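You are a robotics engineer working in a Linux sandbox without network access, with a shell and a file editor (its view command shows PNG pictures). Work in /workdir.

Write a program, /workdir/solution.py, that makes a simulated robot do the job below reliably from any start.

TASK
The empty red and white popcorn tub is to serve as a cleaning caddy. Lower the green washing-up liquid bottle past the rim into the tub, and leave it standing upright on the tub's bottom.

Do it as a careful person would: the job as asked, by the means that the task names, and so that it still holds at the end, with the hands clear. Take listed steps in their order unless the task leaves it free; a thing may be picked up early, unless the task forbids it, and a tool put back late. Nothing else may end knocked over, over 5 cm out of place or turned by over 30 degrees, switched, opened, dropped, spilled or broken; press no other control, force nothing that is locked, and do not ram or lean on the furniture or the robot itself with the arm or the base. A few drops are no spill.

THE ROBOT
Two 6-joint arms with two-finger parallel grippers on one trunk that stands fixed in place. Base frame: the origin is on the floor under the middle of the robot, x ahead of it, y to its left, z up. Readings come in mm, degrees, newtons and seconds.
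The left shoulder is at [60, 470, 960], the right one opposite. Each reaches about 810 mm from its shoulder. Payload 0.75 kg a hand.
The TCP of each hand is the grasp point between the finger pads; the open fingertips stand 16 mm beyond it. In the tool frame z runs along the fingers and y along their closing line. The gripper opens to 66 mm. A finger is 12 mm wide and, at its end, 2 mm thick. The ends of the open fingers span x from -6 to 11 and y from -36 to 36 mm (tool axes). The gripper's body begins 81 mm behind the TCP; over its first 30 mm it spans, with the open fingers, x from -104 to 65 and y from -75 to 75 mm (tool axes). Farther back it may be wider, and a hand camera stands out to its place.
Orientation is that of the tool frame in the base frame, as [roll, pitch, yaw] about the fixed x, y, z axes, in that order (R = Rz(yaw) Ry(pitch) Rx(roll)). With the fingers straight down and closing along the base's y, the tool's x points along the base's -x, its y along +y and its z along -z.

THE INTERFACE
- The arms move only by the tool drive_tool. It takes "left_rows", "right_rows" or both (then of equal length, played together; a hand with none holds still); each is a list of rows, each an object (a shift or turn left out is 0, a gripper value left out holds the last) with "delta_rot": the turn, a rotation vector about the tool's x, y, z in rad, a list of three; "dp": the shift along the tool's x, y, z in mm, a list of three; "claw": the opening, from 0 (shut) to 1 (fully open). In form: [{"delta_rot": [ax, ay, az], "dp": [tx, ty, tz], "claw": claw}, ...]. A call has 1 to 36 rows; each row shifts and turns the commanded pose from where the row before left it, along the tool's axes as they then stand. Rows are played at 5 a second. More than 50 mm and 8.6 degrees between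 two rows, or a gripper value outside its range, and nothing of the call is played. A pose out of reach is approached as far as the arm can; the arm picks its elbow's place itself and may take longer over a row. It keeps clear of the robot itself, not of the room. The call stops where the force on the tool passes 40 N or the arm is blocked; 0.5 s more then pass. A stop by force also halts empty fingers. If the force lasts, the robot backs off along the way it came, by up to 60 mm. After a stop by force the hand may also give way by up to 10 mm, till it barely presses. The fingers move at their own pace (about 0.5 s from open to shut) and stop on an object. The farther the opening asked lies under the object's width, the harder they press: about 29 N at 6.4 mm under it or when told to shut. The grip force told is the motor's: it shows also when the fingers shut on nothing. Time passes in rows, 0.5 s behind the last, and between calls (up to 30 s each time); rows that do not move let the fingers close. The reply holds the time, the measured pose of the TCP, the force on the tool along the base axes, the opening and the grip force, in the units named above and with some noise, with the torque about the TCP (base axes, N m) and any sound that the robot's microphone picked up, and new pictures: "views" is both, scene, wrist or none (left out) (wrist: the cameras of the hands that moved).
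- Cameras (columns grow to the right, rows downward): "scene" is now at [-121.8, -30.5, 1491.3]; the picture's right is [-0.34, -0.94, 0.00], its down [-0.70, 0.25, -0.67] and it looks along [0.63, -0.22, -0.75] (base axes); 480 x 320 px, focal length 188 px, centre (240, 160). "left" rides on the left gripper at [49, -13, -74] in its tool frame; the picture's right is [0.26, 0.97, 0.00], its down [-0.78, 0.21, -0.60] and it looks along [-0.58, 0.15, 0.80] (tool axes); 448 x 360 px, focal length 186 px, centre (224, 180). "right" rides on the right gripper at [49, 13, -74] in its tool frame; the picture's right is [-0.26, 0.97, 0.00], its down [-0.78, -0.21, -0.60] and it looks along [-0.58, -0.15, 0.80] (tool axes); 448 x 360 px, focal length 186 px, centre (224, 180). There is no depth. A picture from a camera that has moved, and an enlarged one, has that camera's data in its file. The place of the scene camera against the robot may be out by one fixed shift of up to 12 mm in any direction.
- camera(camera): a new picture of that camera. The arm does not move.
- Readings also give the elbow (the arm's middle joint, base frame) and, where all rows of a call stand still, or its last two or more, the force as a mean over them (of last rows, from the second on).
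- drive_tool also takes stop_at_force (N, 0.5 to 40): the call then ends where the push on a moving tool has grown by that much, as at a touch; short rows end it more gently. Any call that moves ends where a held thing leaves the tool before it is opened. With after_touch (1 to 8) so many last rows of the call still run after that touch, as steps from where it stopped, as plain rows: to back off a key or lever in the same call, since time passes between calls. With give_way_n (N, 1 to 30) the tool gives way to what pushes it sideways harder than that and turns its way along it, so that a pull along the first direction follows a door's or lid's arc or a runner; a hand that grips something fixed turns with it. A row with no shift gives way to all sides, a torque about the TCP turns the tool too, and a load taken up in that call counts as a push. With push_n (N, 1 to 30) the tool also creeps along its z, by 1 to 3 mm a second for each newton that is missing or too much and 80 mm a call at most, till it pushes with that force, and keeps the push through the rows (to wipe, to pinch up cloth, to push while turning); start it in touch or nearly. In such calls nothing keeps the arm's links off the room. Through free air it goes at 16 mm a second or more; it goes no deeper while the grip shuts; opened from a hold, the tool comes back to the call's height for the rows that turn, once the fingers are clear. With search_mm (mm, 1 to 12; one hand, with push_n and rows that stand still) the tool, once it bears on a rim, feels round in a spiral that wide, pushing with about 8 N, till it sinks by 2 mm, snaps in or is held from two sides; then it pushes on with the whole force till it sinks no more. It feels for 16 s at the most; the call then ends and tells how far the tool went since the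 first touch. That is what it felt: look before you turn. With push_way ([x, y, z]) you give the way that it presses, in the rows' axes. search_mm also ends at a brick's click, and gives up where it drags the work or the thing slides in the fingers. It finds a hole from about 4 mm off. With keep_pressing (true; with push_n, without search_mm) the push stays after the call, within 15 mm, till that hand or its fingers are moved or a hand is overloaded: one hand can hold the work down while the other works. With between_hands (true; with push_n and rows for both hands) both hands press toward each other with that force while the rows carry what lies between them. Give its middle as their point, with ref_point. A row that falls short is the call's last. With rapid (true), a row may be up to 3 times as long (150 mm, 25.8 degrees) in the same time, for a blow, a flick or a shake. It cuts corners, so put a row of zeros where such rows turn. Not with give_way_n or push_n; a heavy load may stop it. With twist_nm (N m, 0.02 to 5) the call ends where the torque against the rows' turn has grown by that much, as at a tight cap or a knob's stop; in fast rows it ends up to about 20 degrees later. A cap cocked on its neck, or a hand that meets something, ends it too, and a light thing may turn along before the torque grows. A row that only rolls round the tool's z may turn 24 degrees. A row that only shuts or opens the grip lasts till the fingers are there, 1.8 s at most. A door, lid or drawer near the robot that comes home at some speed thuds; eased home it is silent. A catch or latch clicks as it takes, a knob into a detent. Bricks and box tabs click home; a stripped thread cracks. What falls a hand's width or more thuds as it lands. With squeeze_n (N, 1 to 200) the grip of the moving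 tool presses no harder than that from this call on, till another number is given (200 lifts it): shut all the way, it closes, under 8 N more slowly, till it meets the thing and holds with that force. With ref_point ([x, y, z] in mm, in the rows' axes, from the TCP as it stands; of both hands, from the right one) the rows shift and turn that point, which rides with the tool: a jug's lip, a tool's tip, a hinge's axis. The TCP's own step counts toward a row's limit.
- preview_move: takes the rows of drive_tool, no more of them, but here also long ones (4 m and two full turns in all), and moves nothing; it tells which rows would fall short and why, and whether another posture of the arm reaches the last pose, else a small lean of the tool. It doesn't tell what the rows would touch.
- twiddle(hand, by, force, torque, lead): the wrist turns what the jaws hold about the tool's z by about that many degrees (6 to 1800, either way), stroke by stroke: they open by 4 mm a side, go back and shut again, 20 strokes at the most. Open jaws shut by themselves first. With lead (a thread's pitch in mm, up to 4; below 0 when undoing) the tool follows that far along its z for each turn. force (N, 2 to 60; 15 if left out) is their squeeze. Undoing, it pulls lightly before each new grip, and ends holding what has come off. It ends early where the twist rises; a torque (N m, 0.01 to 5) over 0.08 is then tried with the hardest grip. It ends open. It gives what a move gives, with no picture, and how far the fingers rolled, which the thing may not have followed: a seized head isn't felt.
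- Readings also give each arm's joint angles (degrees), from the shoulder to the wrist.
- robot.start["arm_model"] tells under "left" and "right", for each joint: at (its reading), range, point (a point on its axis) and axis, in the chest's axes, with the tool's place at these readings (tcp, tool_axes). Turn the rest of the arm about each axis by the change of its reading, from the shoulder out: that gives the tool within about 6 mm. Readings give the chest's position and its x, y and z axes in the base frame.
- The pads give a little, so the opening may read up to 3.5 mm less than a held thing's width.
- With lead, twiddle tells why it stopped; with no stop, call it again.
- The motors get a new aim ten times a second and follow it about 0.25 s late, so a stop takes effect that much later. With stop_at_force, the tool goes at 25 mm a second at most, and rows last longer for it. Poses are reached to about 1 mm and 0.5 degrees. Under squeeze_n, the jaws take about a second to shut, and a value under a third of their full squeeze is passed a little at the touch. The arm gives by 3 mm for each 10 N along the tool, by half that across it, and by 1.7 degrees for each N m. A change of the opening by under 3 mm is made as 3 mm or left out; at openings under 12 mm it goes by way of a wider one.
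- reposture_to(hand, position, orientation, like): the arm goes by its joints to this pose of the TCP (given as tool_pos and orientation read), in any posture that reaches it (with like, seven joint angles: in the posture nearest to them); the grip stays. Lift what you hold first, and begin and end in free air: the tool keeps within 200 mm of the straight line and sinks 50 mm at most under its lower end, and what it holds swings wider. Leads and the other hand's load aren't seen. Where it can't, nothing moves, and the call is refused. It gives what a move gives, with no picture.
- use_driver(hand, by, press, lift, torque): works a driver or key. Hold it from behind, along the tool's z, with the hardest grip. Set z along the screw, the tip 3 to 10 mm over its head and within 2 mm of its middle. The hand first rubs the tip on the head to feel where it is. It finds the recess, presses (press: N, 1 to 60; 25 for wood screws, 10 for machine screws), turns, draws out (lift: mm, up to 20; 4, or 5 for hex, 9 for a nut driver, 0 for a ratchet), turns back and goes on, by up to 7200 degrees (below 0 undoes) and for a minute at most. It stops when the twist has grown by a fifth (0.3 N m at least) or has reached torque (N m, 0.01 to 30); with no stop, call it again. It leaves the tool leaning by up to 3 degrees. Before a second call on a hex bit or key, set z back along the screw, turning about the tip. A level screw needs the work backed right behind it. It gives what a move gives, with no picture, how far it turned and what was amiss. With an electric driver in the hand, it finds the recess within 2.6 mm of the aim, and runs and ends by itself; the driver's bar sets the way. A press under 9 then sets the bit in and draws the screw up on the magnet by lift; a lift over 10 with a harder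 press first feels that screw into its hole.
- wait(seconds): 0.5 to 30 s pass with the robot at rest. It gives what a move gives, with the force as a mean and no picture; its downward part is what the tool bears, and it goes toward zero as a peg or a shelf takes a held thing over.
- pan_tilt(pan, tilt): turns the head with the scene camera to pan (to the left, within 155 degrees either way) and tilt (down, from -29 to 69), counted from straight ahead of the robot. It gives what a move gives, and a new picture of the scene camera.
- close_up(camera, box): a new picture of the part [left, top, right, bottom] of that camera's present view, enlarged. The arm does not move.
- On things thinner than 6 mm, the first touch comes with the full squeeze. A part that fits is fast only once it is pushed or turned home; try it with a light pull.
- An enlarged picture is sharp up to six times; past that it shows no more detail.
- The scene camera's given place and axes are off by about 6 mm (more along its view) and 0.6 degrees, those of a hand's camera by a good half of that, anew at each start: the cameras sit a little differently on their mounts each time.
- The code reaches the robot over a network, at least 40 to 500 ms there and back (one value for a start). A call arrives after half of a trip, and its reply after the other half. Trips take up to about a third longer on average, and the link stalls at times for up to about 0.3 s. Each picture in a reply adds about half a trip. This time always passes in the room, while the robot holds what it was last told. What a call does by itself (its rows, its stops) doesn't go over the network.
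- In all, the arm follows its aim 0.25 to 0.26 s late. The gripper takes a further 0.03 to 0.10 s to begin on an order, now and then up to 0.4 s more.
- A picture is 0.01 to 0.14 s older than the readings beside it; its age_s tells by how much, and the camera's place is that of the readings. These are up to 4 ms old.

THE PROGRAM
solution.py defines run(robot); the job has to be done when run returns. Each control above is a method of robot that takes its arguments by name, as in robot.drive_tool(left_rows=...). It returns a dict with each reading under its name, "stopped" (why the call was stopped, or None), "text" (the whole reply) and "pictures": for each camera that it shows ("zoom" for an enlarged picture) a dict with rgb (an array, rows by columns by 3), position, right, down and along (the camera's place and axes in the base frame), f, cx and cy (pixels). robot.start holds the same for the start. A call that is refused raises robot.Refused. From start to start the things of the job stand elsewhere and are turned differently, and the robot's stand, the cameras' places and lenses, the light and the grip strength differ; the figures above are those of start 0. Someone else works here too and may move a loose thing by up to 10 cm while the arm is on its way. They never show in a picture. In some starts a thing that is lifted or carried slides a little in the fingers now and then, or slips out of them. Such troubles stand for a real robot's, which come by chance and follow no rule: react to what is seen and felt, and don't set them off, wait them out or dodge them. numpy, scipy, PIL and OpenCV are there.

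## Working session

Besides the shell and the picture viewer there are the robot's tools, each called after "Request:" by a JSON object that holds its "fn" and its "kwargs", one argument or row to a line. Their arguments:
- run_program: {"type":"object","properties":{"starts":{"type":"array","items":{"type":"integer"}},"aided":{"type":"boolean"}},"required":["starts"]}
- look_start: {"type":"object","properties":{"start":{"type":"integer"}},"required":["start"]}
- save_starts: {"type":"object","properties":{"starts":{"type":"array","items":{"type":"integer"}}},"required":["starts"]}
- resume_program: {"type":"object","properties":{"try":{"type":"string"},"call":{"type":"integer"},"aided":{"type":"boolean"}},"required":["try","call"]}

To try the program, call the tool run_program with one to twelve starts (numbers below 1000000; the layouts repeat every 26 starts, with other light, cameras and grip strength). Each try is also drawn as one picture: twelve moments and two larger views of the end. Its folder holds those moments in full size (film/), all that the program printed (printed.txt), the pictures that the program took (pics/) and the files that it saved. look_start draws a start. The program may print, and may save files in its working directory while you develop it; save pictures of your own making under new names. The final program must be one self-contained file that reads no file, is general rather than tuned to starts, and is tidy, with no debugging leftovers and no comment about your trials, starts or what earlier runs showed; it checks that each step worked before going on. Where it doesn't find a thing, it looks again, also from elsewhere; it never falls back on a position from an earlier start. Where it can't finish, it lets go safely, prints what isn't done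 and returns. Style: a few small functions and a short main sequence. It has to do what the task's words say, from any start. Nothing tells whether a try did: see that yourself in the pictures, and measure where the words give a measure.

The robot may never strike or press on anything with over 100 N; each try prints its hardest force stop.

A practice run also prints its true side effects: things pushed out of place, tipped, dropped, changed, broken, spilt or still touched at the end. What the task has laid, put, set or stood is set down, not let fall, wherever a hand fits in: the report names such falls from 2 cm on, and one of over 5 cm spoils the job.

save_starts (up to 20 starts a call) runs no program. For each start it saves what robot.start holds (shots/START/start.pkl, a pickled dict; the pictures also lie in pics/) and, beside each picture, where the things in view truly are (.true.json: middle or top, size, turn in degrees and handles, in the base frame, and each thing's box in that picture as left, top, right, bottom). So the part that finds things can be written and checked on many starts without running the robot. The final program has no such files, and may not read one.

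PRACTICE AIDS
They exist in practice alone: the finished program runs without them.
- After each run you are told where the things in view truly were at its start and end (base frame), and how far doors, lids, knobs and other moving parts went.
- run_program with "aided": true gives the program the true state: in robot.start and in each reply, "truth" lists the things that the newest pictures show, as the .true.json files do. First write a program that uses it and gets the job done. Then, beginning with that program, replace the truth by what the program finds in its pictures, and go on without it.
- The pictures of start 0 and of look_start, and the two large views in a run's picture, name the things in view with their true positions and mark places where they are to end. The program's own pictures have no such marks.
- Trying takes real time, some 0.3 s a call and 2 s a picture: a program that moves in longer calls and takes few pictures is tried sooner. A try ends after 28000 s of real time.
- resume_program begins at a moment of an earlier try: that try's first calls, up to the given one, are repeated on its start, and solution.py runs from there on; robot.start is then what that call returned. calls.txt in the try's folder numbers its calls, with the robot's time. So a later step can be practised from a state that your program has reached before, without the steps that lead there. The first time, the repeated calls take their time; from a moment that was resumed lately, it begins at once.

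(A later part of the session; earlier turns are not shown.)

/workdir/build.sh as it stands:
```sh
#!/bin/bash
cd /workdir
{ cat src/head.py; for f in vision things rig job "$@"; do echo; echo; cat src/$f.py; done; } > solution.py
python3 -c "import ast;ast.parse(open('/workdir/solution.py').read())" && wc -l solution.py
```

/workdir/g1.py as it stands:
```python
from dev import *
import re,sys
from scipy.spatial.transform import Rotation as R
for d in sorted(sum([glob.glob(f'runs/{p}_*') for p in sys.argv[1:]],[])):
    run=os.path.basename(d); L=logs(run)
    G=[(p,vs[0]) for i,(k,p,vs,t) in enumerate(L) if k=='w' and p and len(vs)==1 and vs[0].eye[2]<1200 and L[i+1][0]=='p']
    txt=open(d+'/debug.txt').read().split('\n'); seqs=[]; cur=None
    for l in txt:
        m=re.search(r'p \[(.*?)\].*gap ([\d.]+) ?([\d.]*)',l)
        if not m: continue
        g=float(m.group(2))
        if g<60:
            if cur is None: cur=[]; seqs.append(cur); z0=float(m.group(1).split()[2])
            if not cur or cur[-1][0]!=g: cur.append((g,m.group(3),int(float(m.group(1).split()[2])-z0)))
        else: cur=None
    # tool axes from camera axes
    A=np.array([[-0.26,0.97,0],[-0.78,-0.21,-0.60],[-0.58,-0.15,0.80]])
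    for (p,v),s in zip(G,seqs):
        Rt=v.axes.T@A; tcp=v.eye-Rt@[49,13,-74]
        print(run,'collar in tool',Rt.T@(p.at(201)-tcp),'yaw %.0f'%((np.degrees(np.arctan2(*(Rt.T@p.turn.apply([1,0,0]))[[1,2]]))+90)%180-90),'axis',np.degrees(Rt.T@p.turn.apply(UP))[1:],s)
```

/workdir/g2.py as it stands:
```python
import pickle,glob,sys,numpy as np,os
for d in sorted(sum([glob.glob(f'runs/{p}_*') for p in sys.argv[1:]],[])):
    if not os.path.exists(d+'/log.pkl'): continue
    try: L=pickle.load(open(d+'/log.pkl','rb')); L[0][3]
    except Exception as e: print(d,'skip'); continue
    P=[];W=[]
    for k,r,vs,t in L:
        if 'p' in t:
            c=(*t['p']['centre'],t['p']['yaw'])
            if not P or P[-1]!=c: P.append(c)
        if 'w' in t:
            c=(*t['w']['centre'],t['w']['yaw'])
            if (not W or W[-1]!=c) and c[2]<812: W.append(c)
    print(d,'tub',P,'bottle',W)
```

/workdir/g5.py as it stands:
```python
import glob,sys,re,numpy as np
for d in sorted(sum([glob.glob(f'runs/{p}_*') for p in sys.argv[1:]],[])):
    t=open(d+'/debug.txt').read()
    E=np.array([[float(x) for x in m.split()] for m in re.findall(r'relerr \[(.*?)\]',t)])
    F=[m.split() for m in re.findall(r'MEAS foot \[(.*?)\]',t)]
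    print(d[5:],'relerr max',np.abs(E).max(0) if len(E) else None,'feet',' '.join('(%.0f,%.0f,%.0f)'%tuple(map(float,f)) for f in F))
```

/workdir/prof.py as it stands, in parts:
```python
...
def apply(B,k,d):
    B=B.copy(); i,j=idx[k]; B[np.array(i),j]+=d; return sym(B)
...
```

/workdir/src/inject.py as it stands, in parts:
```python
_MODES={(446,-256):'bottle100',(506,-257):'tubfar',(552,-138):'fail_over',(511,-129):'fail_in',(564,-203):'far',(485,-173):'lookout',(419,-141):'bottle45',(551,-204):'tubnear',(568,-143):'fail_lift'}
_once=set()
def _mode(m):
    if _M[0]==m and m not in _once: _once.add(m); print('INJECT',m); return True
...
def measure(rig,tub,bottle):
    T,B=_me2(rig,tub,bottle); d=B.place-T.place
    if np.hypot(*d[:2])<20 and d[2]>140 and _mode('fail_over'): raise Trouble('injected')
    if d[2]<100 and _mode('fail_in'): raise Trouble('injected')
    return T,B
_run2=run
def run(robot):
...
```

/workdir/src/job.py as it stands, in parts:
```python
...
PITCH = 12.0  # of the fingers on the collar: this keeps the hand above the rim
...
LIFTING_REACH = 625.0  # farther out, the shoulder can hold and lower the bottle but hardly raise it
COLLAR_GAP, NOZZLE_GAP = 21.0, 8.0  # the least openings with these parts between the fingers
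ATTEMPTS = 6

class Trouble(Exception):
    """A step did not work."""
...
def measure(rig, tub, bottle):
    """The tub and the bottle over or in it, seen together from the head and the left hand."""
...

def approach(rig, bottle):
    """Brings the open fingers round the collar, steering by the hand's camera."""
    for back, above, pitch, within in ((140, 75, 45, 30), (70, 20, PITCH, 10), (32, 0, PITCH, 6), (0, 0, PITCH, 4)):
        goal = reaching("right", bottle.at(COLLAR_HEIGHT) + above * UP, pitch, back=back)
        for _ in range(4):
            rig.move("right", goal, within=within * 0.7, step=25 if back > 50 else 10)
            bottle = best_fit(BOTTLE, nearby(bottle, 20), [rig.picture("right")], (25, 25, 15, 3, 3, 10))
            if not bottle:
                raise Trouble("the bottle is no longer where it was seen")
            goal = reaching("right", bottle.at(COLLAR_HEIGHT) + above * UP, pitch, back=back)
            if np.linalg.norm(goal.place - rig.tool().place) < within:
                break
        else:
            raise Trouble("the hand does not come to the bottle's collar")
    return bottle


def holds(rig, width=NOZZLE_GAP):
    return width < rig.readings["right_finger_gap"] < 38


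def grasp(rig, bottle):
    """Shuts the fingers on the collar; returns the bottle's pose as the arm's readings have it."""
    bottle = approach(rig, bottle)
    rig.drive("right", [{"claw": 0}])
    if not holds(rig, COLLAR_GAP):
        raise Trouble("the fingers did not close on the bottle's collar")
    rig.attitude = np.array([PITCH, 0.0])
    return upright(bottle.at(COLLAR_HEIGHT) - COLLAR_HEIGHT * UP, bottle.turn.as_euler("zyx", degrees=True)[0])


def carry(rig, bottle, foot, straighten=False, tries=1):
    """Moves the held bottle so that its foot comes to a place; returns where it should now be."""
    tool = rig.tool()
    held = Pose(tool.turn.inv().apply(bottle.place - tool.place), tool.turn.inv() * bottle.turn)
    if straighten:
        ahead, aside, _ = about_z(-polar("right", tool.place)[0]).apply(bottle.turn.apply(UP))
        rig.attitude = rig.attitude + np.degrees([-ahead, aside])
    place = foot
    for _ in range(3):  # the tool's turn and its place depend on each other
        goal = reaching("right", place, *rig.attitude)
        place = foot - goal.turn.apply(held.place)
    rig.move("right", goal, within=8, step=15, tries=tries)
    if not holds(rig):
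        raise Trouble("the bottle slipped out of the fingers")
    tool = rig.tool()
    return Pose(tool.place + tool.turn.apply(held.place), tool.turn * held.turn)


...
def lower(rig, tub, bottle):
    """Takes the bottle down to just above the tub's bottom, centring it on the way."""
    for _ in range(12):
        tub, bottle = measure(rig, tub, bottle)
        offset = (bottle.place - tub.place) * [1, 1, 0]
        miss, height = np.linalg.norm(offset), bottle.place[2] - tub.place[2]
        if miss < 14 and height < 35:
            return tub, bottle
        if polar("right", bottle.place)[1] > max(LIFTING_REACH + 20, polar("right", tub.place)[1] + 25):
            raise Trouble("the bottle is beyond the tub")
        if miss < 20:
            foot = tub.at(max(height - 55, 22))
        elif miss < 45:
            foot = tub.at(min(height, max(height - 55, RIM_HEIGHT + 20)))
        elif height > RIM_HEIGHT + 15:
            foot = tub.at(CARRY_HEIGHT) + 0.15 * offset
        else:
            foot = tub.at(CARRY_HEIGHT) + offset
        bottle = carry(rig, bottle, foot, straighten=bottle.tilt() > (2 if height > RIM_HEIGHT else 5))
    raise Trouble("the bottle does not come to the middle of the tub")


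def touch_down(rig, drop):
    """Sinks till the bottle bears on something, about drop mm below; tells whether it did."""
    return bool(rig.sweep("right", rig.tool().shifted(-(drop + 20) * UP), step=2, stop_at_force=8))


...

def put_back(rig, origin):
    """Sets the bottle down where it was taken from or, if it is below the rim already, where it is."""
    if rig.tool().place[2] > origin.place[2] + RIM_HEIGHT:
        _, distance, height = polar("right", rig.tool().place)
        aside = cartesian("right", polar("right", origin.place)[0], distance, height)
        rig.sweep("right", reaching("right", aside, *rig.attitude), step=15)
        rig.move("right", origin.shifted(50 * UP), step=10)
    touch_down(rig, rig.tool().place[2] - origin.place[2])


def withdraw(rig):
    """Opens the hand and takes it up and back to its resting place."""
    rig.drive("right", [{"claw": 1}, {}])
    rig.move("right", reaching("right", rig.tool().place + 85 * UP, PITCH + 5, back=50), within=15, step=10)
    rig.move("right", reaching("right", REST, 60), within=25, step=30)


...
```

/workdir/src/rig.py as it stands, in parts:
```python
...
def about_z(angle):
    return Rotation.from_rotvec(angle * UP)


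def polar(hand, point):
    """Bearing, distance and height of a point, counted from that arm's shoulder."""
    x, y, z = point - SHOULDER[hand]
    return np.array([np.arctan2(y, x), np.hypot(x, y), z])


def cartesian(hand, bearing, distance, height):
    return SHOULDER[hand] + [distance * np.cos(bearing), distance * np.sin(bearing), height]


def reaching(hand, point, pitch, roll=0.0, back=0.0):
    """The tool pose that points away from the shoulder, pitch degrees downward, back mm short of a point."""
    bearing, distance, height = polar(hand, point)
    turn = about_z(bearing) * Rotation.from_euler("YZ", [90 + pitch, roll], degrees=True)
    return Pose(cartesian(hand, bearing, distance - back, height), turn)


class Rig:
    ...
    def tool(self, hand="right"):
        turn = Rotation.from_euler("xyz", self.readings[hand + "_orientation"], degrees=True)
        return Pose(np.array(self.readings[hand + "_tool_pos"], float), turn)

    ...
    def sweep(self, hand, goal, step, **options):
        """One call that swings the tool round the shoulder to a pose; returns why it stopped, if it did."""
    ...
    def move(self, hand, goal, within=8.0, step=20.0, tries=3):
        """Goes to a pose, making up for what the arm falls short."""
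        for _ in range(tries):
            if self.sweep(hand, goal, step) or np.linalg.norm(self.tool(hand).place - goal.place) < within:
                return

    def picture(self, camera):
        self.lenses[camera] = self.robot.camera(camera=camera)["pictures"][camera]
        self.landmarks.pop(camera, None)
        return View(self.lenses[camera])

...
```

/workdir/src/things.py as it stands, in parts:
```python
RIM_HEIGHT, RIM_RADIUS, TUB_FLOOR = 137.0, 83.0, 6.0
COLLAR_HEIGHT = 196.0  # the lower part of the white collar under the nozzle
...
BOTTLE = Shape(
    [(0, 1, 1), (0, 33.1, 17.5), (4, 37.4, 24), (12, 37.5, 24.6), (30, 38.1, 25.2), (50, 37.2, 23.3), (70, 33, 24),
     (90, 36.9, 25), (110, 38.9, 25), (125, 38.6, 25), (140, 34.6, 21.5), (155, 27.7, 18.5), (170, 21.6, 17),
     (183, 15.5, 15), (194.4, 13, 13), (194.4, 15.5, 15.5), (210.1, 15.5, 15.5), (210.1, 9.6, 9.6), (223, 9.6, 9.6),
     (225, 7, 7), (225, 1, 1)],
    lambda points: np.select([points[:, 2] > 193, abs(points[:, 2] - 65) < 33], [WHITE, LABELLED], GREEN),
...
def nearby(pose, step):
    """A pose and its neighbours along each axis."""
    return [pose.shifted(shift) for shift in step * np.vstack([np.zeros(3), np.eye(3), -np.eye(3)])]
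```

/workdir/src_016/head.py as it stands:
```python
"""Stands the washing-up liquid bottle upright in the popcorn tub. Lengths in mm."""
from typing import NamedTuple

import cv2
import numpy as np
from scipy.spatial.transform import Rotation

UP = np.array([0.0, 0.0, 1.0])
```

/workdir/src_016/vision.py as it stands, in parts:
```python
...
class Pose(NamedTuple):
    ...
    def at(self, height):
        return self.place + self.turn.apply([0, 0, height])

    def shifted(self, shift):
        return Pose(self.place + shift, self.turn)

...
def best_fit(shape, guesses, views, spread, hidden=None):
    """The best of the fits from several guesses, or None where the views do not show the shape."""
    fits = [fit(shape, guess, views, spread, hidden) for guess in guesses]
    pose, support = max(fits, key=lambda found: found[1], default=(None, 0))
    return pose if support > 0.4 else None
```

```bash
cd /workdir; grep -v "fit p" runs/018_start81/debug.txt | grep -E -B3 "gap (0\.|1[0-9]\.)[0-9]* [12]" | cut -c1-200 | head -30; python3 g1.py 018 2>&1 | grep start81 | cut -c1-200; python3 g2.py 018 | grep -E "start8[016]"
```

```text
  #24 t27 n4 p [ 551.5 -120.8  896.9] j [ 34.8   0.7 -39.3] F [-9.9 -8.6  3.7] gap 66.0 0.0 
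   fit w 1 0.97 [ 557.6 -126.8  813.4] tilt 4.6 | err [-10.4  16.2   4.4] tilt 0
  #26 t29 n1 p [ 553.  -121.1  896.8] j [ 34.9   0.7 -39.2] F [-6.2 -6.9  5.6] gap 27.9 30.6 
  #27 t32 n12 p [ 555.7 -123.3  998.7] j [ 21.2  -1.1 -20.3] F [-0.5  0.7  1.3] gap 0.0 24.3 stopped in row 9 (right hand): the held thing left the tool; the commanded 
--
  #49 t57 n4 p [ 534.7 -114.2  898.1] j [ 33.4   0.  -40.3] F [-10.5  -5.6   3.9] gap 65.7 0.0 
   fit w 1 0.96 [ 540.2 -119.7  813.2] tilt 4.1 | err [-11.8  16.3   3.2] tilt 0
  #51 t59 n1 p [ 536.5 -115.4  898. ] j [ 33.6   0.5 -40.7] F [-4.5 -5.7  6.4] gap 27.6 30.9 
  #52 t61 n12 p [ 535.9 -116.5  972.8] j [ 22.5  -1.1 -26.4] F [1.5 0.1 1.6] gap 0.0 23.7 stopped in row 7 (right hand): the held thing left the tool; the commanded 
--
  #75 t87 n1 p [ 522.9 -105.8  896.7] j [ 33.2   0.3 -40.9] F [-10.5  -8.1   5.2] gap 65.7 0.1 
   fit w 1 0.96 [ 528.1 -111.4  813.1] tilt 4.0 | err [-11.9  16.6   3.1] tilt 0
  #77 t88 n1 p [ 525.8 -107.3  897. ] j [ 33.2   0.  -40.5] F [-8.1 -5.5  6.2] gap 27.3 30.4 
  #78 t91 n12 p [ 528.6 -110.7 1001.3] j [ 18.8  -0.7 -21.9] F [0.3 1.9 2. ] gap 0.0 23.7 stopped in row 9 (right hand): the held thing left the tool; the commanded 
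--
  #100 t116 n4 p [ 505.  -102.4  898.3] j [ 31.5   0.4 -42.2] F [-11.1  -6.7   3.9] gap 65.7 0.0 
   fit w 1 0.96 [ 511.6 -108.2  813. ] tilt 3.9 | err [-13.4  15.8   3. ] tilt 0
  #102 t117 n1 p [ 506.5 -103.7  898.2] j [ 31.6   0.3 -42.2] F [-5.7 -4.2  5.6] gap 27.9 30.6 
  #103 t120 n12 p [ 506.4 -105.4  967. ] j [ 20.9  -1.3 -28.9] F [-0.3  0.   0.1] gap 0.0 24.0 stopped in row 7 (right hand): the held thing left the tool; the commanded 
--
  #125 t145 n4 p [497.3 -94.8 896.9] j [ 31.7   0.2 -42.9] F [-8.9 -7.9  4.9] gap 65.7 0.0 
   fit w 1 0.97 [503.9 -98.9 812.9] tilt 3.9 | err [-13.1  16.1   2.9] tilt 0
  #127 t147 n1 p [498.3 -94.5 896.5] j [ 32.    0.1 -43.1] F [-9.5 -9.8  4.3] gap 28.2 30.1 
  #128 t149 n12 p [498.4 -96.6 959.1] j [ 21.9  -0.5 -30.7] F [ 0.1 -0.6 -1.1] gap 0.0 24.5 stopped in row 6 (right hand): the held thing left the tool; the commanded 
--
  #150 t174 n4 p [485.  -86.1 895.9] j [ 31.4  -0.2 -43.3] F [-8.9 -8.7  4.3] gap 65.7 0.0 
   fit w 1 0.96 [490.4 -91.2 812.7] tilt 3.7 | err [-13.6  15.8   3.7] tilt 0
  #152 t176 n1 p [487.  -86.8 896.3] j [ 31.4   0.1 -43. ] F [-8.5 -7.4  4.2] gap 27.6 30.0 
  #153 t179 n12 p [488.7 -91.  994.4] j [ 16.8  -1.9 -24.2] F [-0.6  1.3 -1. ] gap 0.0 22.8 stopped in row 9 (right hand): the held thing left the tool; the commanded 
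runs/018_start80 tub [(550.0, 34.0, 765.0, -97.0)] bottle [(552.0, -138.0, 809.0, 172.0), (15.0, -435.0, 25.0, 102.0)]
runs/018_start81 tub [(528.0, 50.0, 765.0, 5.0)] bottle [(568.0, -143.0, 809.0, -85.0), (552.0, -136.0, 810.0, -88.0), (540.0, -128.0, 810.0, -90.0), (525.0, -124.0, 810.0, -94.0), (517.0, -115.0, 810.0, -94.0), (504.0, -107.0, 809.0, -98.0)]
runs/018_start86 tub [(513.0, -16.0, 765.0, -66.0)] bottle [(564.0, -203.0, 809.0, -116.0), (655.0, -128.0, 810.0, -114.0), (634.0, -139.0, 810.0, -114.0), (623.0, -147.0, 809.0, -114.0)]
```

```bash
cd /workdir && grep -v "fit p" runs/018_start80/debug.txt | grep -A12 "INJECT" | cut -c1-200; echo; grep -v "fit " runs/018_start86/debug.txt | grep -E "gap [0-3]|>>>" | cut -c1-170
```

```text
>>> INJECT fail_over
  #35 t51 n9 p [ 646.1  -87.6 1075.1] j [32.8  2.1  8.8] F [-19.3 -11.4  -7.7] gap 28.3 32.8 
  #36 t54 n17 p [ 627.5 -101.2  991.8] j [33.1  4.  -1.8] F [-20.1 -10.5  -5.7] gap 28.3 32.7 stopped in row 6 (right hand): the force on the tool passed its limit at 40
  #37 t56 n36 p [629.4 -99.6 980. ] j [34.5  0.2 -3.3] F [-0.1  0.8 -2.4] gap 28.3 33.0 stopped in row 7 (right hand): the force on the tool changed by as much as 
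  #38 t57 n2 p [629.9 -99.2 981. ] j [34.5 -0.8 -3.7] F [ 0.2 -0.6  0.9] gap 66.0 0.1 
  #39 t60 n10 p [ 590.8 -125.9 1058.1] j [20.3  6.2 -2.7] F [17.3  8.9 -1.8] gap 66.0 0.1 
  #40 t64 n13 p [ 279.7 -339.3 1028.4] j [-40.4   0.   52.3] F [7.7 6.6 4.7] gap 66.0 0.0 
>>> Setback: injected.
   fit w 1 0.15 | true [15.0, -435.0, 25.0]
   fit w 1 0.00 | true [15.0, -435.0, 25.0]
   fit w 1 0.12 | true [15.0, -435.0, 25.0]
   fit w 1 0.29 | true [15.0, -435.0, 25.0]
   fit w 1 0.14 | true [15.0, -435.0, 25.0]

>>> INJECT far
  #29 t33 n1 p [ 569.2 -209.   895.6] j [ 31.4   0.  -43.3] F [-7.5 -2.2  0.1] gap 26.8 21.5 
  #30 t35 n5 p [ 568.6 -211.1  935.6] j [ 24.5   0.7 -34.7] F [  8.8   4.3 -17.5] gap 26.8 22.5 
  #31 t36 n2 p [ 568.  -209.5  953.6] j [ 22.5  -0.1 -34.2] F [ 12.    7.9 -14.3] gap 26.8 21.7 
  #32 t38 n8 p [ 655.2 -139.5  958.9] j [ 38.4  -0.1 -23. ] F [-18.5 -10.3  -0.1] gap 26.8 22.2 
  #33 t40 n2 p [ 655.9 -136.6  929.9] j [ 41.4  -0.9 -23.4] F [-19.9 -10.4   0.4] gap 26.8 22.2 
  #34 t45 n31 p [ 657.6 -134.3  896.2] j [ 46.1  -0.8 -27.8] F [ 4.7  4.2 -2.1] gap 26.8 21.9 stopped in row 23 (right hand): the force on the tool changed by as much as
>>> Setback: placed far.
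  #58 t75 n1 p [ 658.9 -132.4  898.5] j [ 45.9  -0.6 -26.3] F [-13.9  -7.4   4.6] gap 26.8 21.6 
  #59 t77 n13 p [ 636.4 -144.7  897.9] j [ 40.5  -1.  -21.8] F [-11.6  -6.5   3.4] gap 26.8 21.6 stopped in row 7 (right hand): the force on the tool passed its limit at 
  #60 t80 n10 p [ 640.5 -143.1  898. ] j [ 41.7  -1.  -24.6] F [-13.8  -7.5  11.1] gap 26.8 22.0 
>>> Setback: the arm does not lift the bottle above the rim.
  #82 t110 n1 p [ 638.1 -146.3  896.8] j [ 42.3   0.8 -30.1] F [-12.9  -7.7   5. ] gap 27.0 21.8 
  #83 t112 n12 p [ 624.7 -154.2  897.1] j [ 38.4   0.3 -23.8] F [-7.9 -3.8  3.3] gap 27.0 21.7 stopped in row 6 (right hand): the force on the tool passed its limit at 40
  #84 t114 n11 p [ 627.5 -152.8  896.6] j [ 39.3   0.3 -25.9] F [-1.1 -0.8 -2.3] gap 26.8 21.9 stopped in row 9 (right hand): the force on the tool changed by as much as 
>>> Setback: the arm does not lift the bottle above the rim.
  #105 t140 n1 p [ 627.4 -153.2  895.6] j [ 40.8  -0.2 -32.6] F [-15.8  -7.6   4.5] gap 26.8 21.2 
  #106 t143 n12 p [ 608.7 -165.7 1024. ] j [ 22.1   2.5 -10.4] F [  0.8   0.  -17.3] gap 26.8 22.0 
  #107 t145 n3 p [ 604.9 -165.2 1067.2] j [ 18.6  -0.7 -10.1] F [  2.3   1.2 -16.7] gap 26.8 22.2 
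  #108 t148 n13 p [ 478.1  -23.  1071.1] j [ 16.3   2.9 -12.1] F [16.9 15.9 -7.7] gap 26.8 21.5 
  #111 t151 n4 p [ 514.7  -27.9 1075.8] j [19.8 -1.4 -8.4] F [-15.8 -14.7  -6.9] gap 26.8 22.3 
  #114 t154 n4 p [ 522.2  -14.6 1022.7] j [25.8  2.2 -8.2] F [-14.7 -15.5  -5.1] gap 26.8 22.0 
  #117 t156 n4 p [523.8  -9.8 974.3] j [ 31.1  -0.6 -16. ] F [1.1 2.9 2.8] gap 26.8 22.5 
  #120 t158 n4 p [522.8 -12.4 919.3] j [ 36.7   0.4 -23.2] F [2.5 2.8 1.5] gap 26.8 22.3 
  #123 t163 n19 p [522.9 -12.5 902.2] j [ 39.2   0.3 -27.7] F [-0.9  0.7 -1.6] gap 26.8 22.2 stopped in row 16 (right hand): the force on the tool changed by as much as
>>> Done: the bottle stands upright in the tub.
```

```bash
cd /workdir && python3 - <<'E'
p='src/job.py'; s=open(p).read()
def rep(a,b):
    global s
    assert s.count(a)==1,a
    s=s.replace(a,b)
rep("ATTEMPTS = 6","ATTEMPTS = 14")
i=s.index("def approach("); j=s.index("def holds(")
s=s[:i]+'''def lean(bottle):
    """How far the bottle leans away from the right shoulder, and to the left of that, in degrees."""
    return np.degrees(about_z(-polar("right", bottle.place)[0]).apply(bottle.turn.apply(UP))[:2])


def facing_collar(bottle, back, above, pitch):
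    """The tool pose short of the collar and above it, with the fingers square to the bottle."""
    return reaching("right", bottle.at(COLLAR_HEIGHT) + above * UP, pitch, -lean(bottle)[1], back)


def approach(rig, bottle):
    """Brings the open fingers round the collar, steering by the hand's camera."""
    for stage, within in (((140, 75, 45), 30), ((70, 20, PITCH), 10), ((32, 0, PITCH), 6), ((0, 0, PITCH), 4)):
        for _ in range(4):
            rig.move("right", facing_collar(bottle, *stage), within=within * 0.7, step=25 if within >= 10 else 10)
            bottle = best_fit(BOTTLE, nearby(bottle, 20), [rig.picture("right")], (25, 25, 15, 3, 3, 10))
            if not bottle:
                raise Trouble("the bottle is no longer where it was seen")
            if np.linalg.norm(facing_collar(bottle, *stage).place - rig.tool().place) < within:
                break
        else:
            raise Trouble("the hand does not come to the bottle's collar")
    return bottle


'''+s[j:]
rep("np.array([PITCH, 0.0])","np.array([PITCH, -lean(bottle)[1]])")
rep('''        ahead, aside, _ = about_z(-polar("right", tool.place)[0]).apply(bottle.turn.apply(UP))
        rig.attitude = rig.attitude + np.degrees([-ahead, aside])
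''','''        rig.attitude = rig.attitude + lean(bottle) * [-1, 1]
''')
rep('''        if polar("right", bottle.place)[1] > max(LIFTING_REACH + 20, polar("right", tub.place)[1] + 25):
            raise Trouble("the bottle is beyond the tub")
''','''        bearing, distance, level = polar("right", tub.place)
        reach = polar("right", bottle.place)[1]
        if reach > max(LIFTING_REACH + 25, distance + 40) and height > RIM_HEIGHT:
            carry(rig, bottle, cartesian("right", bearing - 135 / reach, reach, level + height))
            raise Trouble("the bottle is beyond the tub and has to be set down beside it")
''')
i=s.index("def put_back("); j=s.index("def withdraw(")
s=s[:i]+'''def put_back(rig, origin):
    """Sets the bottle down where it was taken from or, if it is far out or below the rim, where it is."""
    level = origin.place[2]
    _, distance, height = polar("right", rig.tool().place)
    if distance < LIFTING_REACH + 20 and rig.tool().place[2] > level + RIM_HEIGHT:
        aside = cartesian("right", polar("right", origin.place)[0], distance, height)
        rig.sweep("right", reaching("right", aside, *rig.attitude), step=15)
        rig.move("right", origin.shifted(50 * UP), step=10)
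    for _ in range(8):  # the arm's own friction can feel like a touch, so the height has to agree
        if touch_down(rig, rig.tool().place[2] - level) and rig.tool().place[2] < level + 22:
            return


'''+s[j:]
open(p,'w').write(s)
p='src/inject.py'; s=open(p).read()
s=s.replace("_MODES={","_MODES={(446,-256):'fail_lift',(506,-257):'beyond',(552,-138):'fail_over',(485,-173):'fail_stage'}\n_OLD={")
s=s.replace("    return T,B\n","    if d[2]>140 and _mode('fail_stage'): raise Trouble('injected')\n    if d[2]>140 and _mode('beyond'): carry(rig,B,T.at(185)+[48,42,0]); return measure(rig,T,B.shifted(T.at(185)+[48,42,0]-B.place))\n    return T,B\n")
open(p,'w').write(s)
E
./build.sh debug inject
```

```text
687 solution.py
```

Request:
{"fn": "run_program", "kwargs": {
  "starts": [80,81,104,105,109],
  "aided": true
}}

```text
start 80: the program ran to its end; ended at 180 s after 121 calls; force stops 1, the hardest at 40 N; side effects: none; picture: runs/019_start80/film.png
truly, at the start (base frame, mm): washing-up liquid middle [552.0, -138.0, 809.0], turned 172.0 degrees; lamp pull chain middle [618.0, 235.0, 954.0], slid to -0.0 (shut 0.0, open 20.0); popcorn tub middle [550.0, 34.0, 765.0], turned -97.0 degrees; maraca middle [584.0, -464.0, 999.0], turned -81.0 degrees; table lamp middle [622.0, 253.0, 935.0], turned -90.0 degrees; table lamp shade middle [622.0, 269.0, 1117.0], turned to -0.0 degrees (shut 0.0, open 360.0); ceramic cactus ornament middle [585.0, -421.0, 710.0], turned -90.0 degrees; top chest drawer middle [572.0, 88.0, 563.0], slid to 0.0 (shut 0.0, open 190.0); maraca middle [662.0, -567.0, 999.0], turned -88.0 degrees
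truly, at the end (base frame, mm): washing-up liquid middle [536.0, 28.0, 816.0], turned -178.0 degrees; maraca middle [584.0, -464.0, 999.0], turned -81.0 degrees; lamp pull chain middle [618.0, 235.0, 954.0], slid to -0.0 (shut 0.0, open 20.0); table lamp shade middle [622.0, 269.0, 1117.0], turned to -0.0 degrees (shut 0.0, open 360.0); table lamp middle [622.0, 253.0, 935.0], turned -90.0 degrees; popcorn tub middle [538.0, 25.0, 765.0], turned -94.0 degrees; maraca middle [662.0, -567.0, 999.0], turned -88.0 degrees; drinking straw middle [571.0, -561.0, 763.0], turned -90.0 degrees; ceramic cactus ornament middle [585.0, -421.0, 710.0], turned -90.0 degrees; colouring book middle [632.0, -457.0, 1288.0], turned -90.0 degrees
truly, parts that move: lamp pull chain slides from 0 (shut) to 20 (open) mm: -0 at the start, -0 to -0 on the way, -0 at the end; table lamp shade turns from 0 (shut) to 360 (open) degrees: -0 at the start, -0 to -0 on the way, -0 at the end; top chest drawer slides from 0 (shut) to 190 (open) mm: 0 at the start, 0 to 0 on the way, 0 at the end; colouring book cover turns from 0 (shut) to 175 (open) degrees: -0 at the start, -0 to -0 on the way, -0 at the end
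INJECT fail_over
Setback: injected.
Setback: the arm does not lift the bottle above the rim.
Done: the bottle stands upright in the tub.

start 81: the program ran to its end; ended at 60 s after 52 calls; force stops 0; side effects: none; picture: runs/019_start81/film.png
truly, at the start (base frame, mm): washing-up liquid middle [568.0, -143.0, 809.0], turned -85.0 degrees; lamp pull chain middle [568.0, 235.0, 954.0], slid to -0.0 (shut 0.0, open 20.0); table lamp shade middle [572.0, 270.0, 1117.0], turned to -0.0 degrees (shut 0.0, open 360.0); popcorn tub middle [528.0, 50.0, 765.0], turned 5.0 degrees; maraca middle [534.0, -464.0, 999.0], turned -81.0 degrees; table lamp middle [572.0, 253.0, 935.0], turned -90.0 degrees
truly, at the end (base frame, mm): washing-up liquid middle [535.0, 49.0, 815.0], turned -71.0 degrees; maraca middle [534.0, -464.0, 999.0], turned -81.0 degrees; table lamp shade middle [572.0, 270.0, 1117.0], turned to -0.0 degrees (shut 0.0, open 360.0); table lamp middle [572.0, 253.0, 935.0], turned -90.0 degrees; maraca middle [612.0, -567.0, 999.0], turned -88.0 degrees; popcorn tub middle [528.0, 50.0, 765.0], turned 5.0 degrees; ceramic cactus ornament middle [535.0, -421.0, 710.0], turned -90.0 degrees; colouring book middle [582.0, -457.0, 1288.0], turned -90.0 degrees; drinking straw middle [521.0, -561.0, 763.0], turned -90.0 degrees; colouring book cover middle [582.0, -457.0, 1293.0], turned to -0.0 degrees (shut 0.0, open 175.0); tall glass middle [512.0, -560.0, 750.0], turned -90.0 degrees
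truly, parts that move: lamp pull chain slides from 0 (shut) to 20 (open) mm: -0 at the start, -0 to -0 on the way, -0 at the end; table lamp shade turns from 0 (shut) to 360 (open) degrees: -0 at the start, -0 to -0 on the way, -0 at the end; colouring book cover turns from 0 (shut) to 175 (open) degrees: -0 at the start, -0 to -0 on the way, -0 at the end; top chest drawer slides from 0 (shut) to 190 (open) mm: 0 at the start, 0 to 0 on the way, 0 at the end
Done: the bottle stands upright in the tub.

start 104: the program ran to its end; ended at 116 s after 80 calls; force stops 0; side effects: none; picture: runs/019_start104/film.png
truly, at the start (base frame, mm): washing-up liquid middle [446.0, -256.0, 809.0], turned -140.0 degrees; lamp pull chain middle [518.0, 135.0, 954.0], slid to -0.0 (shut 0.0, open 20.0); table lamp shade middle [522.0, 169.0, 1117.0], turned to -0.0 degrees (shut 0.0, open 360.0); maraca middle [484.0, -564.0, 999.0], turned -81.0 degrees; table lamp middle [522.0, 153.0, 935.0], turned -90.0 degrees; popcorn tub middle [505.0, -72.0, 765.0], turned -175.0 degrees; maraca middle [562.0, -667.0, 999.0], turned -88.0 degrees; ceramic cactus ornament middle [485.0, -521.0, 710.0], turned -90.0 degrees; top chest drawer middle [472.0, -12.0, 563.0], slid to 0.0 (shut 0.0, open 190.0)
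truly, at the end (base frame, mm): washing-up liquid middle [505.0, -71.0, 816.0], turned -139.0 degrees; maraca middle [484.0, -564.0, 999.0], turned -81.0 degrees; table lamp shade middle [522.0, 169.0, 1117.0], turned to -0.0 degrees (shut 0.0, open 360.0); table lamp middle [522.0, 153.0, 935.0], turned -90.0 degrees; maraca middle [562.0, -667.0, 999.0], turned -88.0 degrees; ceramic cactus ornament middle [485.0, -521.0, 710.0], turned -90.0 degrees; colouring book middle [532.0, -557.0, 1288.0], turned -90.0 degrees; colouring book cover middle [532.0, -557.0, 1293.0], turned to -0.0 degrees (shut 0.0, open 175.0); popcorn tub middle [505.0, -72.0, 765.0], turned -175.0 degrees
truly, parts that move: lamp pull chain slides from 0 (shut) to 20 (open) mm: -0 at the start, -0 to -0 on the way, -0 at the end; table lamp shade turns from 0 (shut) to 360 (open) degrees: -0 at the start, -0 to -0 on the way, -0 at the end; top chest drawer slides from 0 (shut) to 190 (open) mm: 0 at the start, 0 to 0 on the way, 0 at the end; colouring book cover turns from 0 (shut) to 175 (open) degrees: -0 at the start, -0 to -0 on the way, -0 at the end
INJECT fail_lift
Setback: injected.
Done: the bottle stands upright in the tub.

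start 105: the program ran to its end; ended at 90 s after 79 calls; force stops 0; side effects: none; picture: runs/019_start105/film.png
truly, at the start (base frame, mm): washing-up liquid middle [506.0, -257.0, 809.0], turned -83.0 degrees; maraca middle [534.0, -564.0, 999.0], turned -81.0 degrees; maraca middle [612.0, -667.0, 999.0], turned -88.0 degrees; lamp pull chain middle [568.0, 135.0, 954.0], slid to -0.0 (shut 0.0, open 20.0); table lamp shade middle [572.0, 169.0, 1117.0], turned to -0.0 degrees (shut 0.0, open 360.0); ceramic cactus ornament middle [535.0, -521.0, 710.0], turned -90.0 degrees; colouring book middle [582.0, -557.0, 1288.0], turned -90.0 degrees; colouring book cover middle [582.0, -557.0, 1293.0], turned to -0.0 degrees (shut 0.0, open 175.0); popcorn tub middle [519.0, -71.0, 765.0], turned 72.0 degrees; tall glass middle [512.0, -660.0, 750.0], turned -90.0 degrees; table lamp middle [572.0, 153.0, 935.0], turned -90.0 degrees; picture frame middle [647.0, -655.0, 740.0], turned -114.0 degrees
truly, at the end (base frame, mm): washing-up liquid middle [516.0, -63.0, 815.0], turned -67.0 degrees; maraca middle [534.0, -564.0, 999.0], turned -81.0 degrees; table lamp shade middle [572.0, 169.0, 1117.0], turned to -0.0 degrees (shut 0.0, open 360.0); table lamp middle [572.0, 153.0, 935.0], turned -90.0 degrees; maraca middle [612.0, -667.0, 999.0], turned -88.0 degrees; ceramic cactus ornament middle [535.0, -521.0, 710.0], turned -90.0 degrees
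truly, parts that move: lamp pull chain slides from 0 (shut) to 20 (open) mm: -0 at the start, -0 to -0 on the way, -0 at the end; table lamp shade turns from 0 (shut) to 360 (open) degrees: -0 at the start, -0 to -0 on the way, -0 at the end; colouring book cover turns from 0 (shut) to 175 (open) degrees: -0 at the start, -0 to -0 on the way, -0 at the end; top chest drawer slides from 0 (shut) to 190 (open) mm: 0 at the start, 0 to 0 on the way, 0 at the end
INJECT beyond
Setback: the bottle is beyond the tub and has to be set down beside it.
Done: the bottle stands upright in the tub.

start 109: the program ran to its end; ended at 186 s after 182 calls; force stops 0; side effects: none; picture: runs/019_start109/film.png
truly, at the start (base frame, mm): washing-up liquid middle [485.0, -173.0, 809.0], turned 31.0 degrees; maraca middle [534.0, -464.0, 999.0], turned -81.0 degrees; lamp pull chain middle [568.0, 235.0, 954.0], slid to -0.0 (shut 0.0, open 20.0); table lamp shade middle [572.0, 269.0, 1117.0], turned to -0.0 degrees (shut 0.0, open 360.0); ceramic cactus ornament middle [535.0, -421.0, 710.0], turned -90.0 degrees; popcorn tub middle [535.0, 47.0, 765.0], turned -156.0 degrees; table lamp middle [572.0, 253.0, 935.0], turned -90.0 degrees; maraca middle [612.0, -567.0, 999.0], turned -88.0 degrees; drinking straw middle [521.0, -561.0, 763.0], turned -90.0 degrees; tall glass middle [512.0, -560.0, 750.0], turned -90.0 degrees
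truly, at the end (base frame, mm): washing-up liquid middle [530.0, 48.0, 816.0], turned 48.0 degrees; maraca middle [534.0, -464.0, 999.0], turned -81.0 degrees; table lamp shade middle [572.0, 269.0, 1117.0], turned to -0.0 degrees (shut 0.0, open 360.0); table lamp middle [572.0, 253.0, 935.0], turned -90.0 degrees; maraca middle [612.0, -567.0, 999.0], turned -88.0 degrees; popcorn tub middle [535.0, 47.0, 765.0], turned -156.0 degrees; colouring book middle [582.0, -457.0, 1288.0], turned -90.0 degrees; ceramic cactus ornament middle [535.0, -421.0, 710.0], turned -90.0 degrees; colouring book cover middle [582.0, -457.0, 1293.0], turned to -0.0 degrees (shut 0.0, open 175.0); drinking straw middle [521.0, -561.0, 763.0], turned -90.0 degrees; tall glass middle [512.0, -560.0, 750.0], turned -90.0 degrees
truly, parts that move: lamp pull chain slides from 0 (shut) to 20 (open) mm: -0 at the start, -0 to -0 on the way, -0 at the end; table lamp shade turns from 0 (shut) to 360 (open) degrees: -0 at the start, -0 to -0 on the way, -0 at the end; colouring book cover turns from 0 (shut) to 175 (open) degrees: -0 at the start, -0 to -0 on the way, -0 at the end; top chest drawer slides from 0 (shut) to 190 (open) mm: 0 at the start, 0 to 0 on the way, 0 at the end
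Setback: the bottle slipped out of the fingers.
INJECT fail_stage
Setback: injected.
Setback: the bottle slipped out of the fingers.
Setback: the bottle slipped out of the fingers.
Setback: the bottle slipped out of the fingers.
Done: the bottle stands upright in the tub.
```

```bash
cd /workdir && grep -v "fit " runs/019_start80/debug.txt | sed -n '/INJECT/,$p' | grep -E "gap [0-3]|>>>|MEAS" | cut -c1-160; python3 g2.py 019 | cut -c1-330; python3 g1.py 019 2>&1 | cut -c1-180; python3 g5.py 019 | cut -c1-220
```

```text
>>> INJECT fail_over
  #36 t52 n36 p [ 565.2   15.5 1069.7] j [33.2  1.3  8. ] F [ 2.2  0.8 -1.1] gap 28.1 32.8 stopped in row 4 (right hand): the force on the tool changed by as mu
  #37 t60 n36 p [569.3  21.5 907.7] j [ 47.2  -0.1 -15.8] F [-5.2 -3.7 -0.8] gap 28.1 32.7 stopped in row 35 (right hand): the force on the tool changed by as m
>>> Setback: injected.
  #64 t98 n1 p [562.1  19.7 906.3] j [ 47.1   0.3 -22.4] F [-13.2 -13.2   4.9] gap 27.9 33.0 
  #65 t100 n13 p [540.5  -0.9 907.1] j [ 40.9   0.2 -19.3] F [-12.2 -12.9   2.6] gap 27.6 32.6 stopped in row 7 (right hand): the force on the tool passed its l
  #66 t104 n11 p [544.2   2.4 907. ] j [ 42.    0.2 -21.1] F [-2.5 -0.8 -1.9] gap 27.4 31.5 stopped in row 11 (right hand): the force on the tool changed by as 
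>>> Setback: the arm does not lift the bottle above the rim.
  #93 t141 n1 p [540.2  -1.4 904.9] j [ 42.6  -0.1 -27.9] F [-10.9  -9.3   4.8] gap 29.5 33.2 
  #94 t145 n12 p [ 511.6  -31.7 1041.2] j [21.1 -0.3 -9.1] F [ 10.1  11.7 -11.3] gap 29.1 33.0 
  #95 t146 n3 p [ 507.6  -37.  1078.4] j [17.6  0.3 -8.6] F [16.4 16.1 -6. ] gap 29.1 33.2 
  #96 t147 n1 p [ 512.8  -43.  1077.8] j [17.6 -1.4 -9.2] F [17.6 15.4 -6.9] gap 29.1 33.1 
   MEAS foot [-25.4 -43.7 176.7] relerr [-9.4  3.7 -1.7] tilt 4.6 4
  #99 t151 n4 p [ 542.8   -4.5 1098.9] j [25.4 -1.3  3.6] F [-17.7 -16.3  -9.9] gap 28.9 33.3 
   MEAS foot [ -2.9 -18.4 197.2] relerr [-7.5  1.4 -0.8] tilt 1.2 0
  #102 t154 n5 p [ 550.8   19.  1041.6] j [32.8 -0.5  1.8] F [-17.2 -18.   -4.3] gap 28.9 33.5 
   MEAS foot [  3.3  -3.1 139.9] relerr [-3.9  0.7 -1.3] tilt 3.5 3
  #105 t157 n4 p [547.3  16.8 995.9] j [ 35.5   0.  -11.5] F [2.3 4.  2.3] gap 28.9 33.0 
   MEAS foot [ 6.3  7.5 95.2] relerr [-1.  -0.7 -0.9] tilt 1.8 2
  #108 t160 n4 p [544.3  11.5 941.6] j [ 39.6   0.6 -18.6] F [3.4 3.  1.9] gap 28.9 32.8 
   MEAS foot [-2.9  4.2 41.7] relerr [-2.   0.1 -0.3] tilt 1.0 3
  #111 t163 n2 p [547.    8.4 921.2] j [ 41.8  -0.3 -21. ] F [0.7 3.3 1.5] gap 28.9 32.9 
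   MEAS foot [-0.8 -1.3 21.3] relerr [-1.2 -1.6  0.3] tilt 0.7 3
  #114 t168 n18 p [548.    8.1 906.6] j [ 43.8  -0.4 -23.9] F [ 0.3 -0.3 -1.1] gap 28.9 33.0 stopped in row 13 (right hand): the force on the tool changed by as
   MEAS foot [ 0.4 -4.   8. ] relerr [-1.5 -3.7  1. ] tilt 0.3 3
   MEAS foot [-0.7  3.7  5.2] relerr [-1.2  1.2 -0.8] tilt 1.3 0
>>> Done: the bottle stands upright in the tub.
runs/019_start104 tub [(505.0, -72.0, 765.0, -175.0)] bottle [(446.0, -256.0, 809.0, -140.0), (418.0, -229.0, 810.0, -148.0)]
runs/019_start105 tub [(519.0, -71.0, 765.0, 72.0)] bottle [(506.0, -257.0, 809.0, -83.0), (646.0, -135.0, 810.0, -79.0)]
runs/019_start109 tub [(535.0, 47.0, 765.0, -156.0)] bottle [(485.0, -173.0, 809.0, 31.0), (484.0, -170.0, 810.0, 34.0), (486.0, -169.0, 810.0, 33.0), (482.0, -172.0, 810.0, 32.0), (477.0, -175.0, 809.0, 30.0), (487.0, -160.0, 809.0, 37.0)]
runs/019_start80 tub [(550.0, 34.0, 765.0, -97.0), (538.0, 25.0, 765.0, -94.0)] bottle [(552.0, -138.0, 809.0, 172.0)]
runs/019_start81 tub [(528.0, 50.0, 765.0, 5.0)] bottle [(568.0, -143.0, 809.0, -85.0)]
019_start104 collar in tool [-5.8 -4.2 -1. ] yaw 14 axis [  0.6 -14.1] [(29.4, '24.9', 0), (28.8, '22.6', 70)]
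019_start104 collar in tool [-1.4 -2.9 -0.5] yaw 0 axis [  0.  -14.5] [(30.1, '25.2', 0)]
019_start105 collar in tool [-3.2  0.3  0.6] yaw 81 axis [  0.4 -13.8] [(28.9, '32.7', 0), (28.8, '33.4', 192)]
019_start105 collar in tool [-4.7 -1.3 -0.1] yaw 70 axis [  0.3 -12.5] [(28.0, '33.1', 0), (27.6, '33.0', 133)]
019_start109 collar in tool [-5.4  1.6 -3. ] yaw -1 axis [  0.3 -12.2] [(25.8, '23.0', 0), (0.0, '17.5', 68)]
019_start109 collar in tool [-5.1  2.4 -1. ] yaw 1 axis [ -0.3 -12.3] [(26.0, '22.5', 0), (25.0, '22.8', 196), (24.0, '23.7', 58)]
019_start109 collar in tool [-6.   1.7 -1.8] yaw -1 axis [ -0.1 -12.3] [(26.0, '22.5', 0), (0.0, '17.5', 87)]
019_start109 collar in tool [-5.3  2.  -2.3] yaw -2 axis [  0.3 -12.5] [(25.8, '22.8', 0), (0.0, '18.2', 67)]
019_start109 collar in tool [-5.   0.3 -1.2] yaw -3 axis [  0.2 -12.3] [(26.0, '23.1', 0), (0.0, '17.1', 77)]
019_start109 collar in tool [-5.6 -1.3 -1. ] yaw 3 axis [ -0.2 -12.6] [(26.0, '22.8', 0), (25.0, '20.7', 199)]
019_start80 collar in tool [-3.9  0.5 -1.4] yaw -43 axis [ -0.1 -14.4] [(28.3, '32.7', 0), (28.2, '33.3', 132), (28.1, '32.8', 170)]
019_start80 collar in tool [-4.1  3.2 -1.4] yaw -42 axis [ -0.7 -15.2] [(27.9, '33.0', 0), (27.6, '32.6', 0), (27.4, '31.5', 0)]
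019_start80 collar in tool [-5.8  2.9 -0. ] yaw -43 axis [ -0.5 -14.5] [(29.5, '33.2', 0), (29.1, '33.0', 136), (28.9, '33.3', 194)]
019_start81 collar in tool [-4.3 -2.9 -1. ] yaw 64 axis [  0.7 -13.4] [(27.6, '30.6', 0), (26.4, '31.7', 169)]
019_start104 relerr max [2.  3.  4.8] feet (2,-3,193) (2,-2,142) (6,0,93) (5,-2,36) (0,-3,22) (-1,-3,10) (-2,-1,9)
019_start105 relerr max [10.7  6.1  6.8] feet (-4,-21,198) (47,43,182) (1,-17,180) (-4,1,146) (6,-3,95) (2,3,42) (-1,2,22) (-0,-0,9) (-8,9,11)
019_start109 relerr max [5.2 2.2 2.9] feet (-60,-48,192) (-71,-58,195) (-12,-7,169) (1,3,119) (2,1,63) (3,-1,22) (3,-3,12) (2,-3,5) (-3,1,4)
019_start80 relerr max [9.4 3.7 3.6] feet (-33,-56,194) (1,-15,174) (-25,-44,177) (-3,-18,197) (3,-3,140) (6,8,95) (-3,4,42) (-1,-1,21) (0,-4,8) (-1,4,5)
019_start81 relerr max [4.4 2.3 2.1] feet (-32,-58,198) (-4,-7,173) (-6,10,123) (10,-7,68) (7,-2,23) (8,-3,6) (11,-2,6)
```

```bash
cd /workdir && grep -E "fit p|MEAS|>>>" runs/019_start105/debug.txt | cut -c1-110; echo; grep -E "fit|>>>" runs/019_start80/debug.txt | grep -A5 "Setback" | cut -c1-110
```

```text
   fit p 1 0.78 [516.8 -81.2 774.2] tilt 1.4 | err [ -2.2 -10.2   9.2] tilt 0
   fit p 1 0.90 [518.3 -80.6 772.5] tilt 0.1 | err [-0.7 -9.6  7.5] tilt 0
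   fit p 1 0.65 [527.1 -55.1 741. ] tilt 3.2 | err [  8.1  15.9 -24. ] tilt 0
   fit p 1 0.62 [519.  -81.4 772.1] tilt 0.2 | err [ -0.  -10.4   7.1] tilt 0
   MEAS foot [ -4.3 -20.6 198.1] relerr [ 6.9 -0.2  5. ] tilt 2.3 4
>>> INJECT beyond
   fit p 1 0.77 [519.  -81.4 771.5] tilt 0.2 | err [ -0.  -10.4   6.5] tilt 0
   MEAS foot [ 46.9  42.8 182.5] relerr [ 9.8 -2.6  1.3] tilt 3.4 2
>>> Setback: the bottle is beyond the tub and has to be set down beside it.
   fit p 1 0.70 [518.1 -80.9 773.2] tilt 1.5 | err [-0.9 -9.9  8.2] tilt 0
   fit p 1 0.86 [518.5 -80.7 772.4] tilt 0.1 | err [-0.5 -9.7  7.4] tilt 0
   fit p 1 0.69 [529.1 -54.3 740. ] tilt 2.1 | err [ 10.1  16.7 -25. ] tilt 0
   fit p 1 0.62 [519.2 -81.3 771.6] tilt 0.2 | err [  0.2 -10.3   6.6] tilt 0
   MEAS foot [  1.  -16.6 180.3] relerr [7.6 1.9 6.1] tilt 2.8 5
   fit p 1 0.68 [519.6 -81.4 771.4] tilt 0.2 | err [  0.6 -10.4   6.4] tilt 0
   MEAS foot [ -3.6   0.7 146. ] relerr [4.6 2.2 5.9] tilt 1.8 4
   fit p 1 0.63 [519.5 -81.4 771.7] tilt 0.3 | err [  0.5 -10.4   6.7] tilt 0
   MEAS foot [ 6.3 -2.8 94.9] relerr [10.7 -6.1  6.8] tilt 1.4 3
   fit p 1 0.71 [518.8 -81.4 772.3] tilt 0.2 | err [ -0.2 -10.4   7.3] tilt 0
   MEAS foot [ 1.9  3.2 42.1] relerr [ 5.7 -3.3  4.1] tilt 0.9 3
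   fit p 1 0.73 [518.7 -81.5 772.9] tilt 0.2 | err [ -0.3 -10.5   7.9] tilt 0
   MEAS foot [-0.8  1.9 21.5] relerr [ 4.  -3.2  3.5] tilt 0.7 3
   fit p 1 0.71 [518.6 -81.6 772.8] tilt 0.3 | err [ -0.4 -10.6   7.8] tilt 0
   MEAS foot [-0.1 -0.3  9.3] relerr [ 6.1 -5.6  3.3] tilt 0.6 2
   fit p 1 0.73 [518.5 -81.  772.5] tilt 0.2 | err [ -0.5 -10.    7.5] tilt 0
   MEAS foot [-8.2  8.9 10.9] relerr [-1.9  3.   5.8] tilt 2.0 0
>>> Done: the bottle stands upright in the tub.

>>> Setback: injected.
   fit p 1 0.46 [574.   13.3 774.1] tilt 1.2 | err [ 24.  -20.7   9.1] tilt 0
   fit w 1 0.64 [583.6  11.6 820.4] tilt 2.0 | err [ 27.6 -20.4   5.4] tilt 0
   fit p 1 0.70 [567.9  16.5 782.2] tilt 0.1 | err [ 17.9 -17.5  17.2] tilt 0
   fit p 1 0.72 [529.3  25.6 749.2] tilt 6.8 | err [-20.7  -8.4 -15.8] tilt 0
   fit w 1 0.66 [551.   33.3 827.9] tilt 2.2 | err [-5.   1.3 12.9] tilt 0
--
>>> Setback: the arm does not lift the bottle above the rim.
   fit p 1 0.45 [572.7  13.2 774.8] tilt 1.2 | err [ 22.7 -20.8   9.8] tilt 0
   fit w 1 0.65 [563.   -6.  819.4] tilt 0.5 | err [ 28.  -19.    4.4] tilt 0
   fit p 1 0.71 [567.8  16.2 782.3] tilt 0.1 | err [ 17.8 -17.8  17.3] tilt 0
   fit p 1 0.71 [529.2  24.9 749.1] tilt 6.6 | err [-20.8  -9.1 -15.9] tilt 0
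   fit w 1 0.65 [535.9  18.3 826.9] tilt 2.9 | err [ 0.9  5.3 11.9] tilt 0
```

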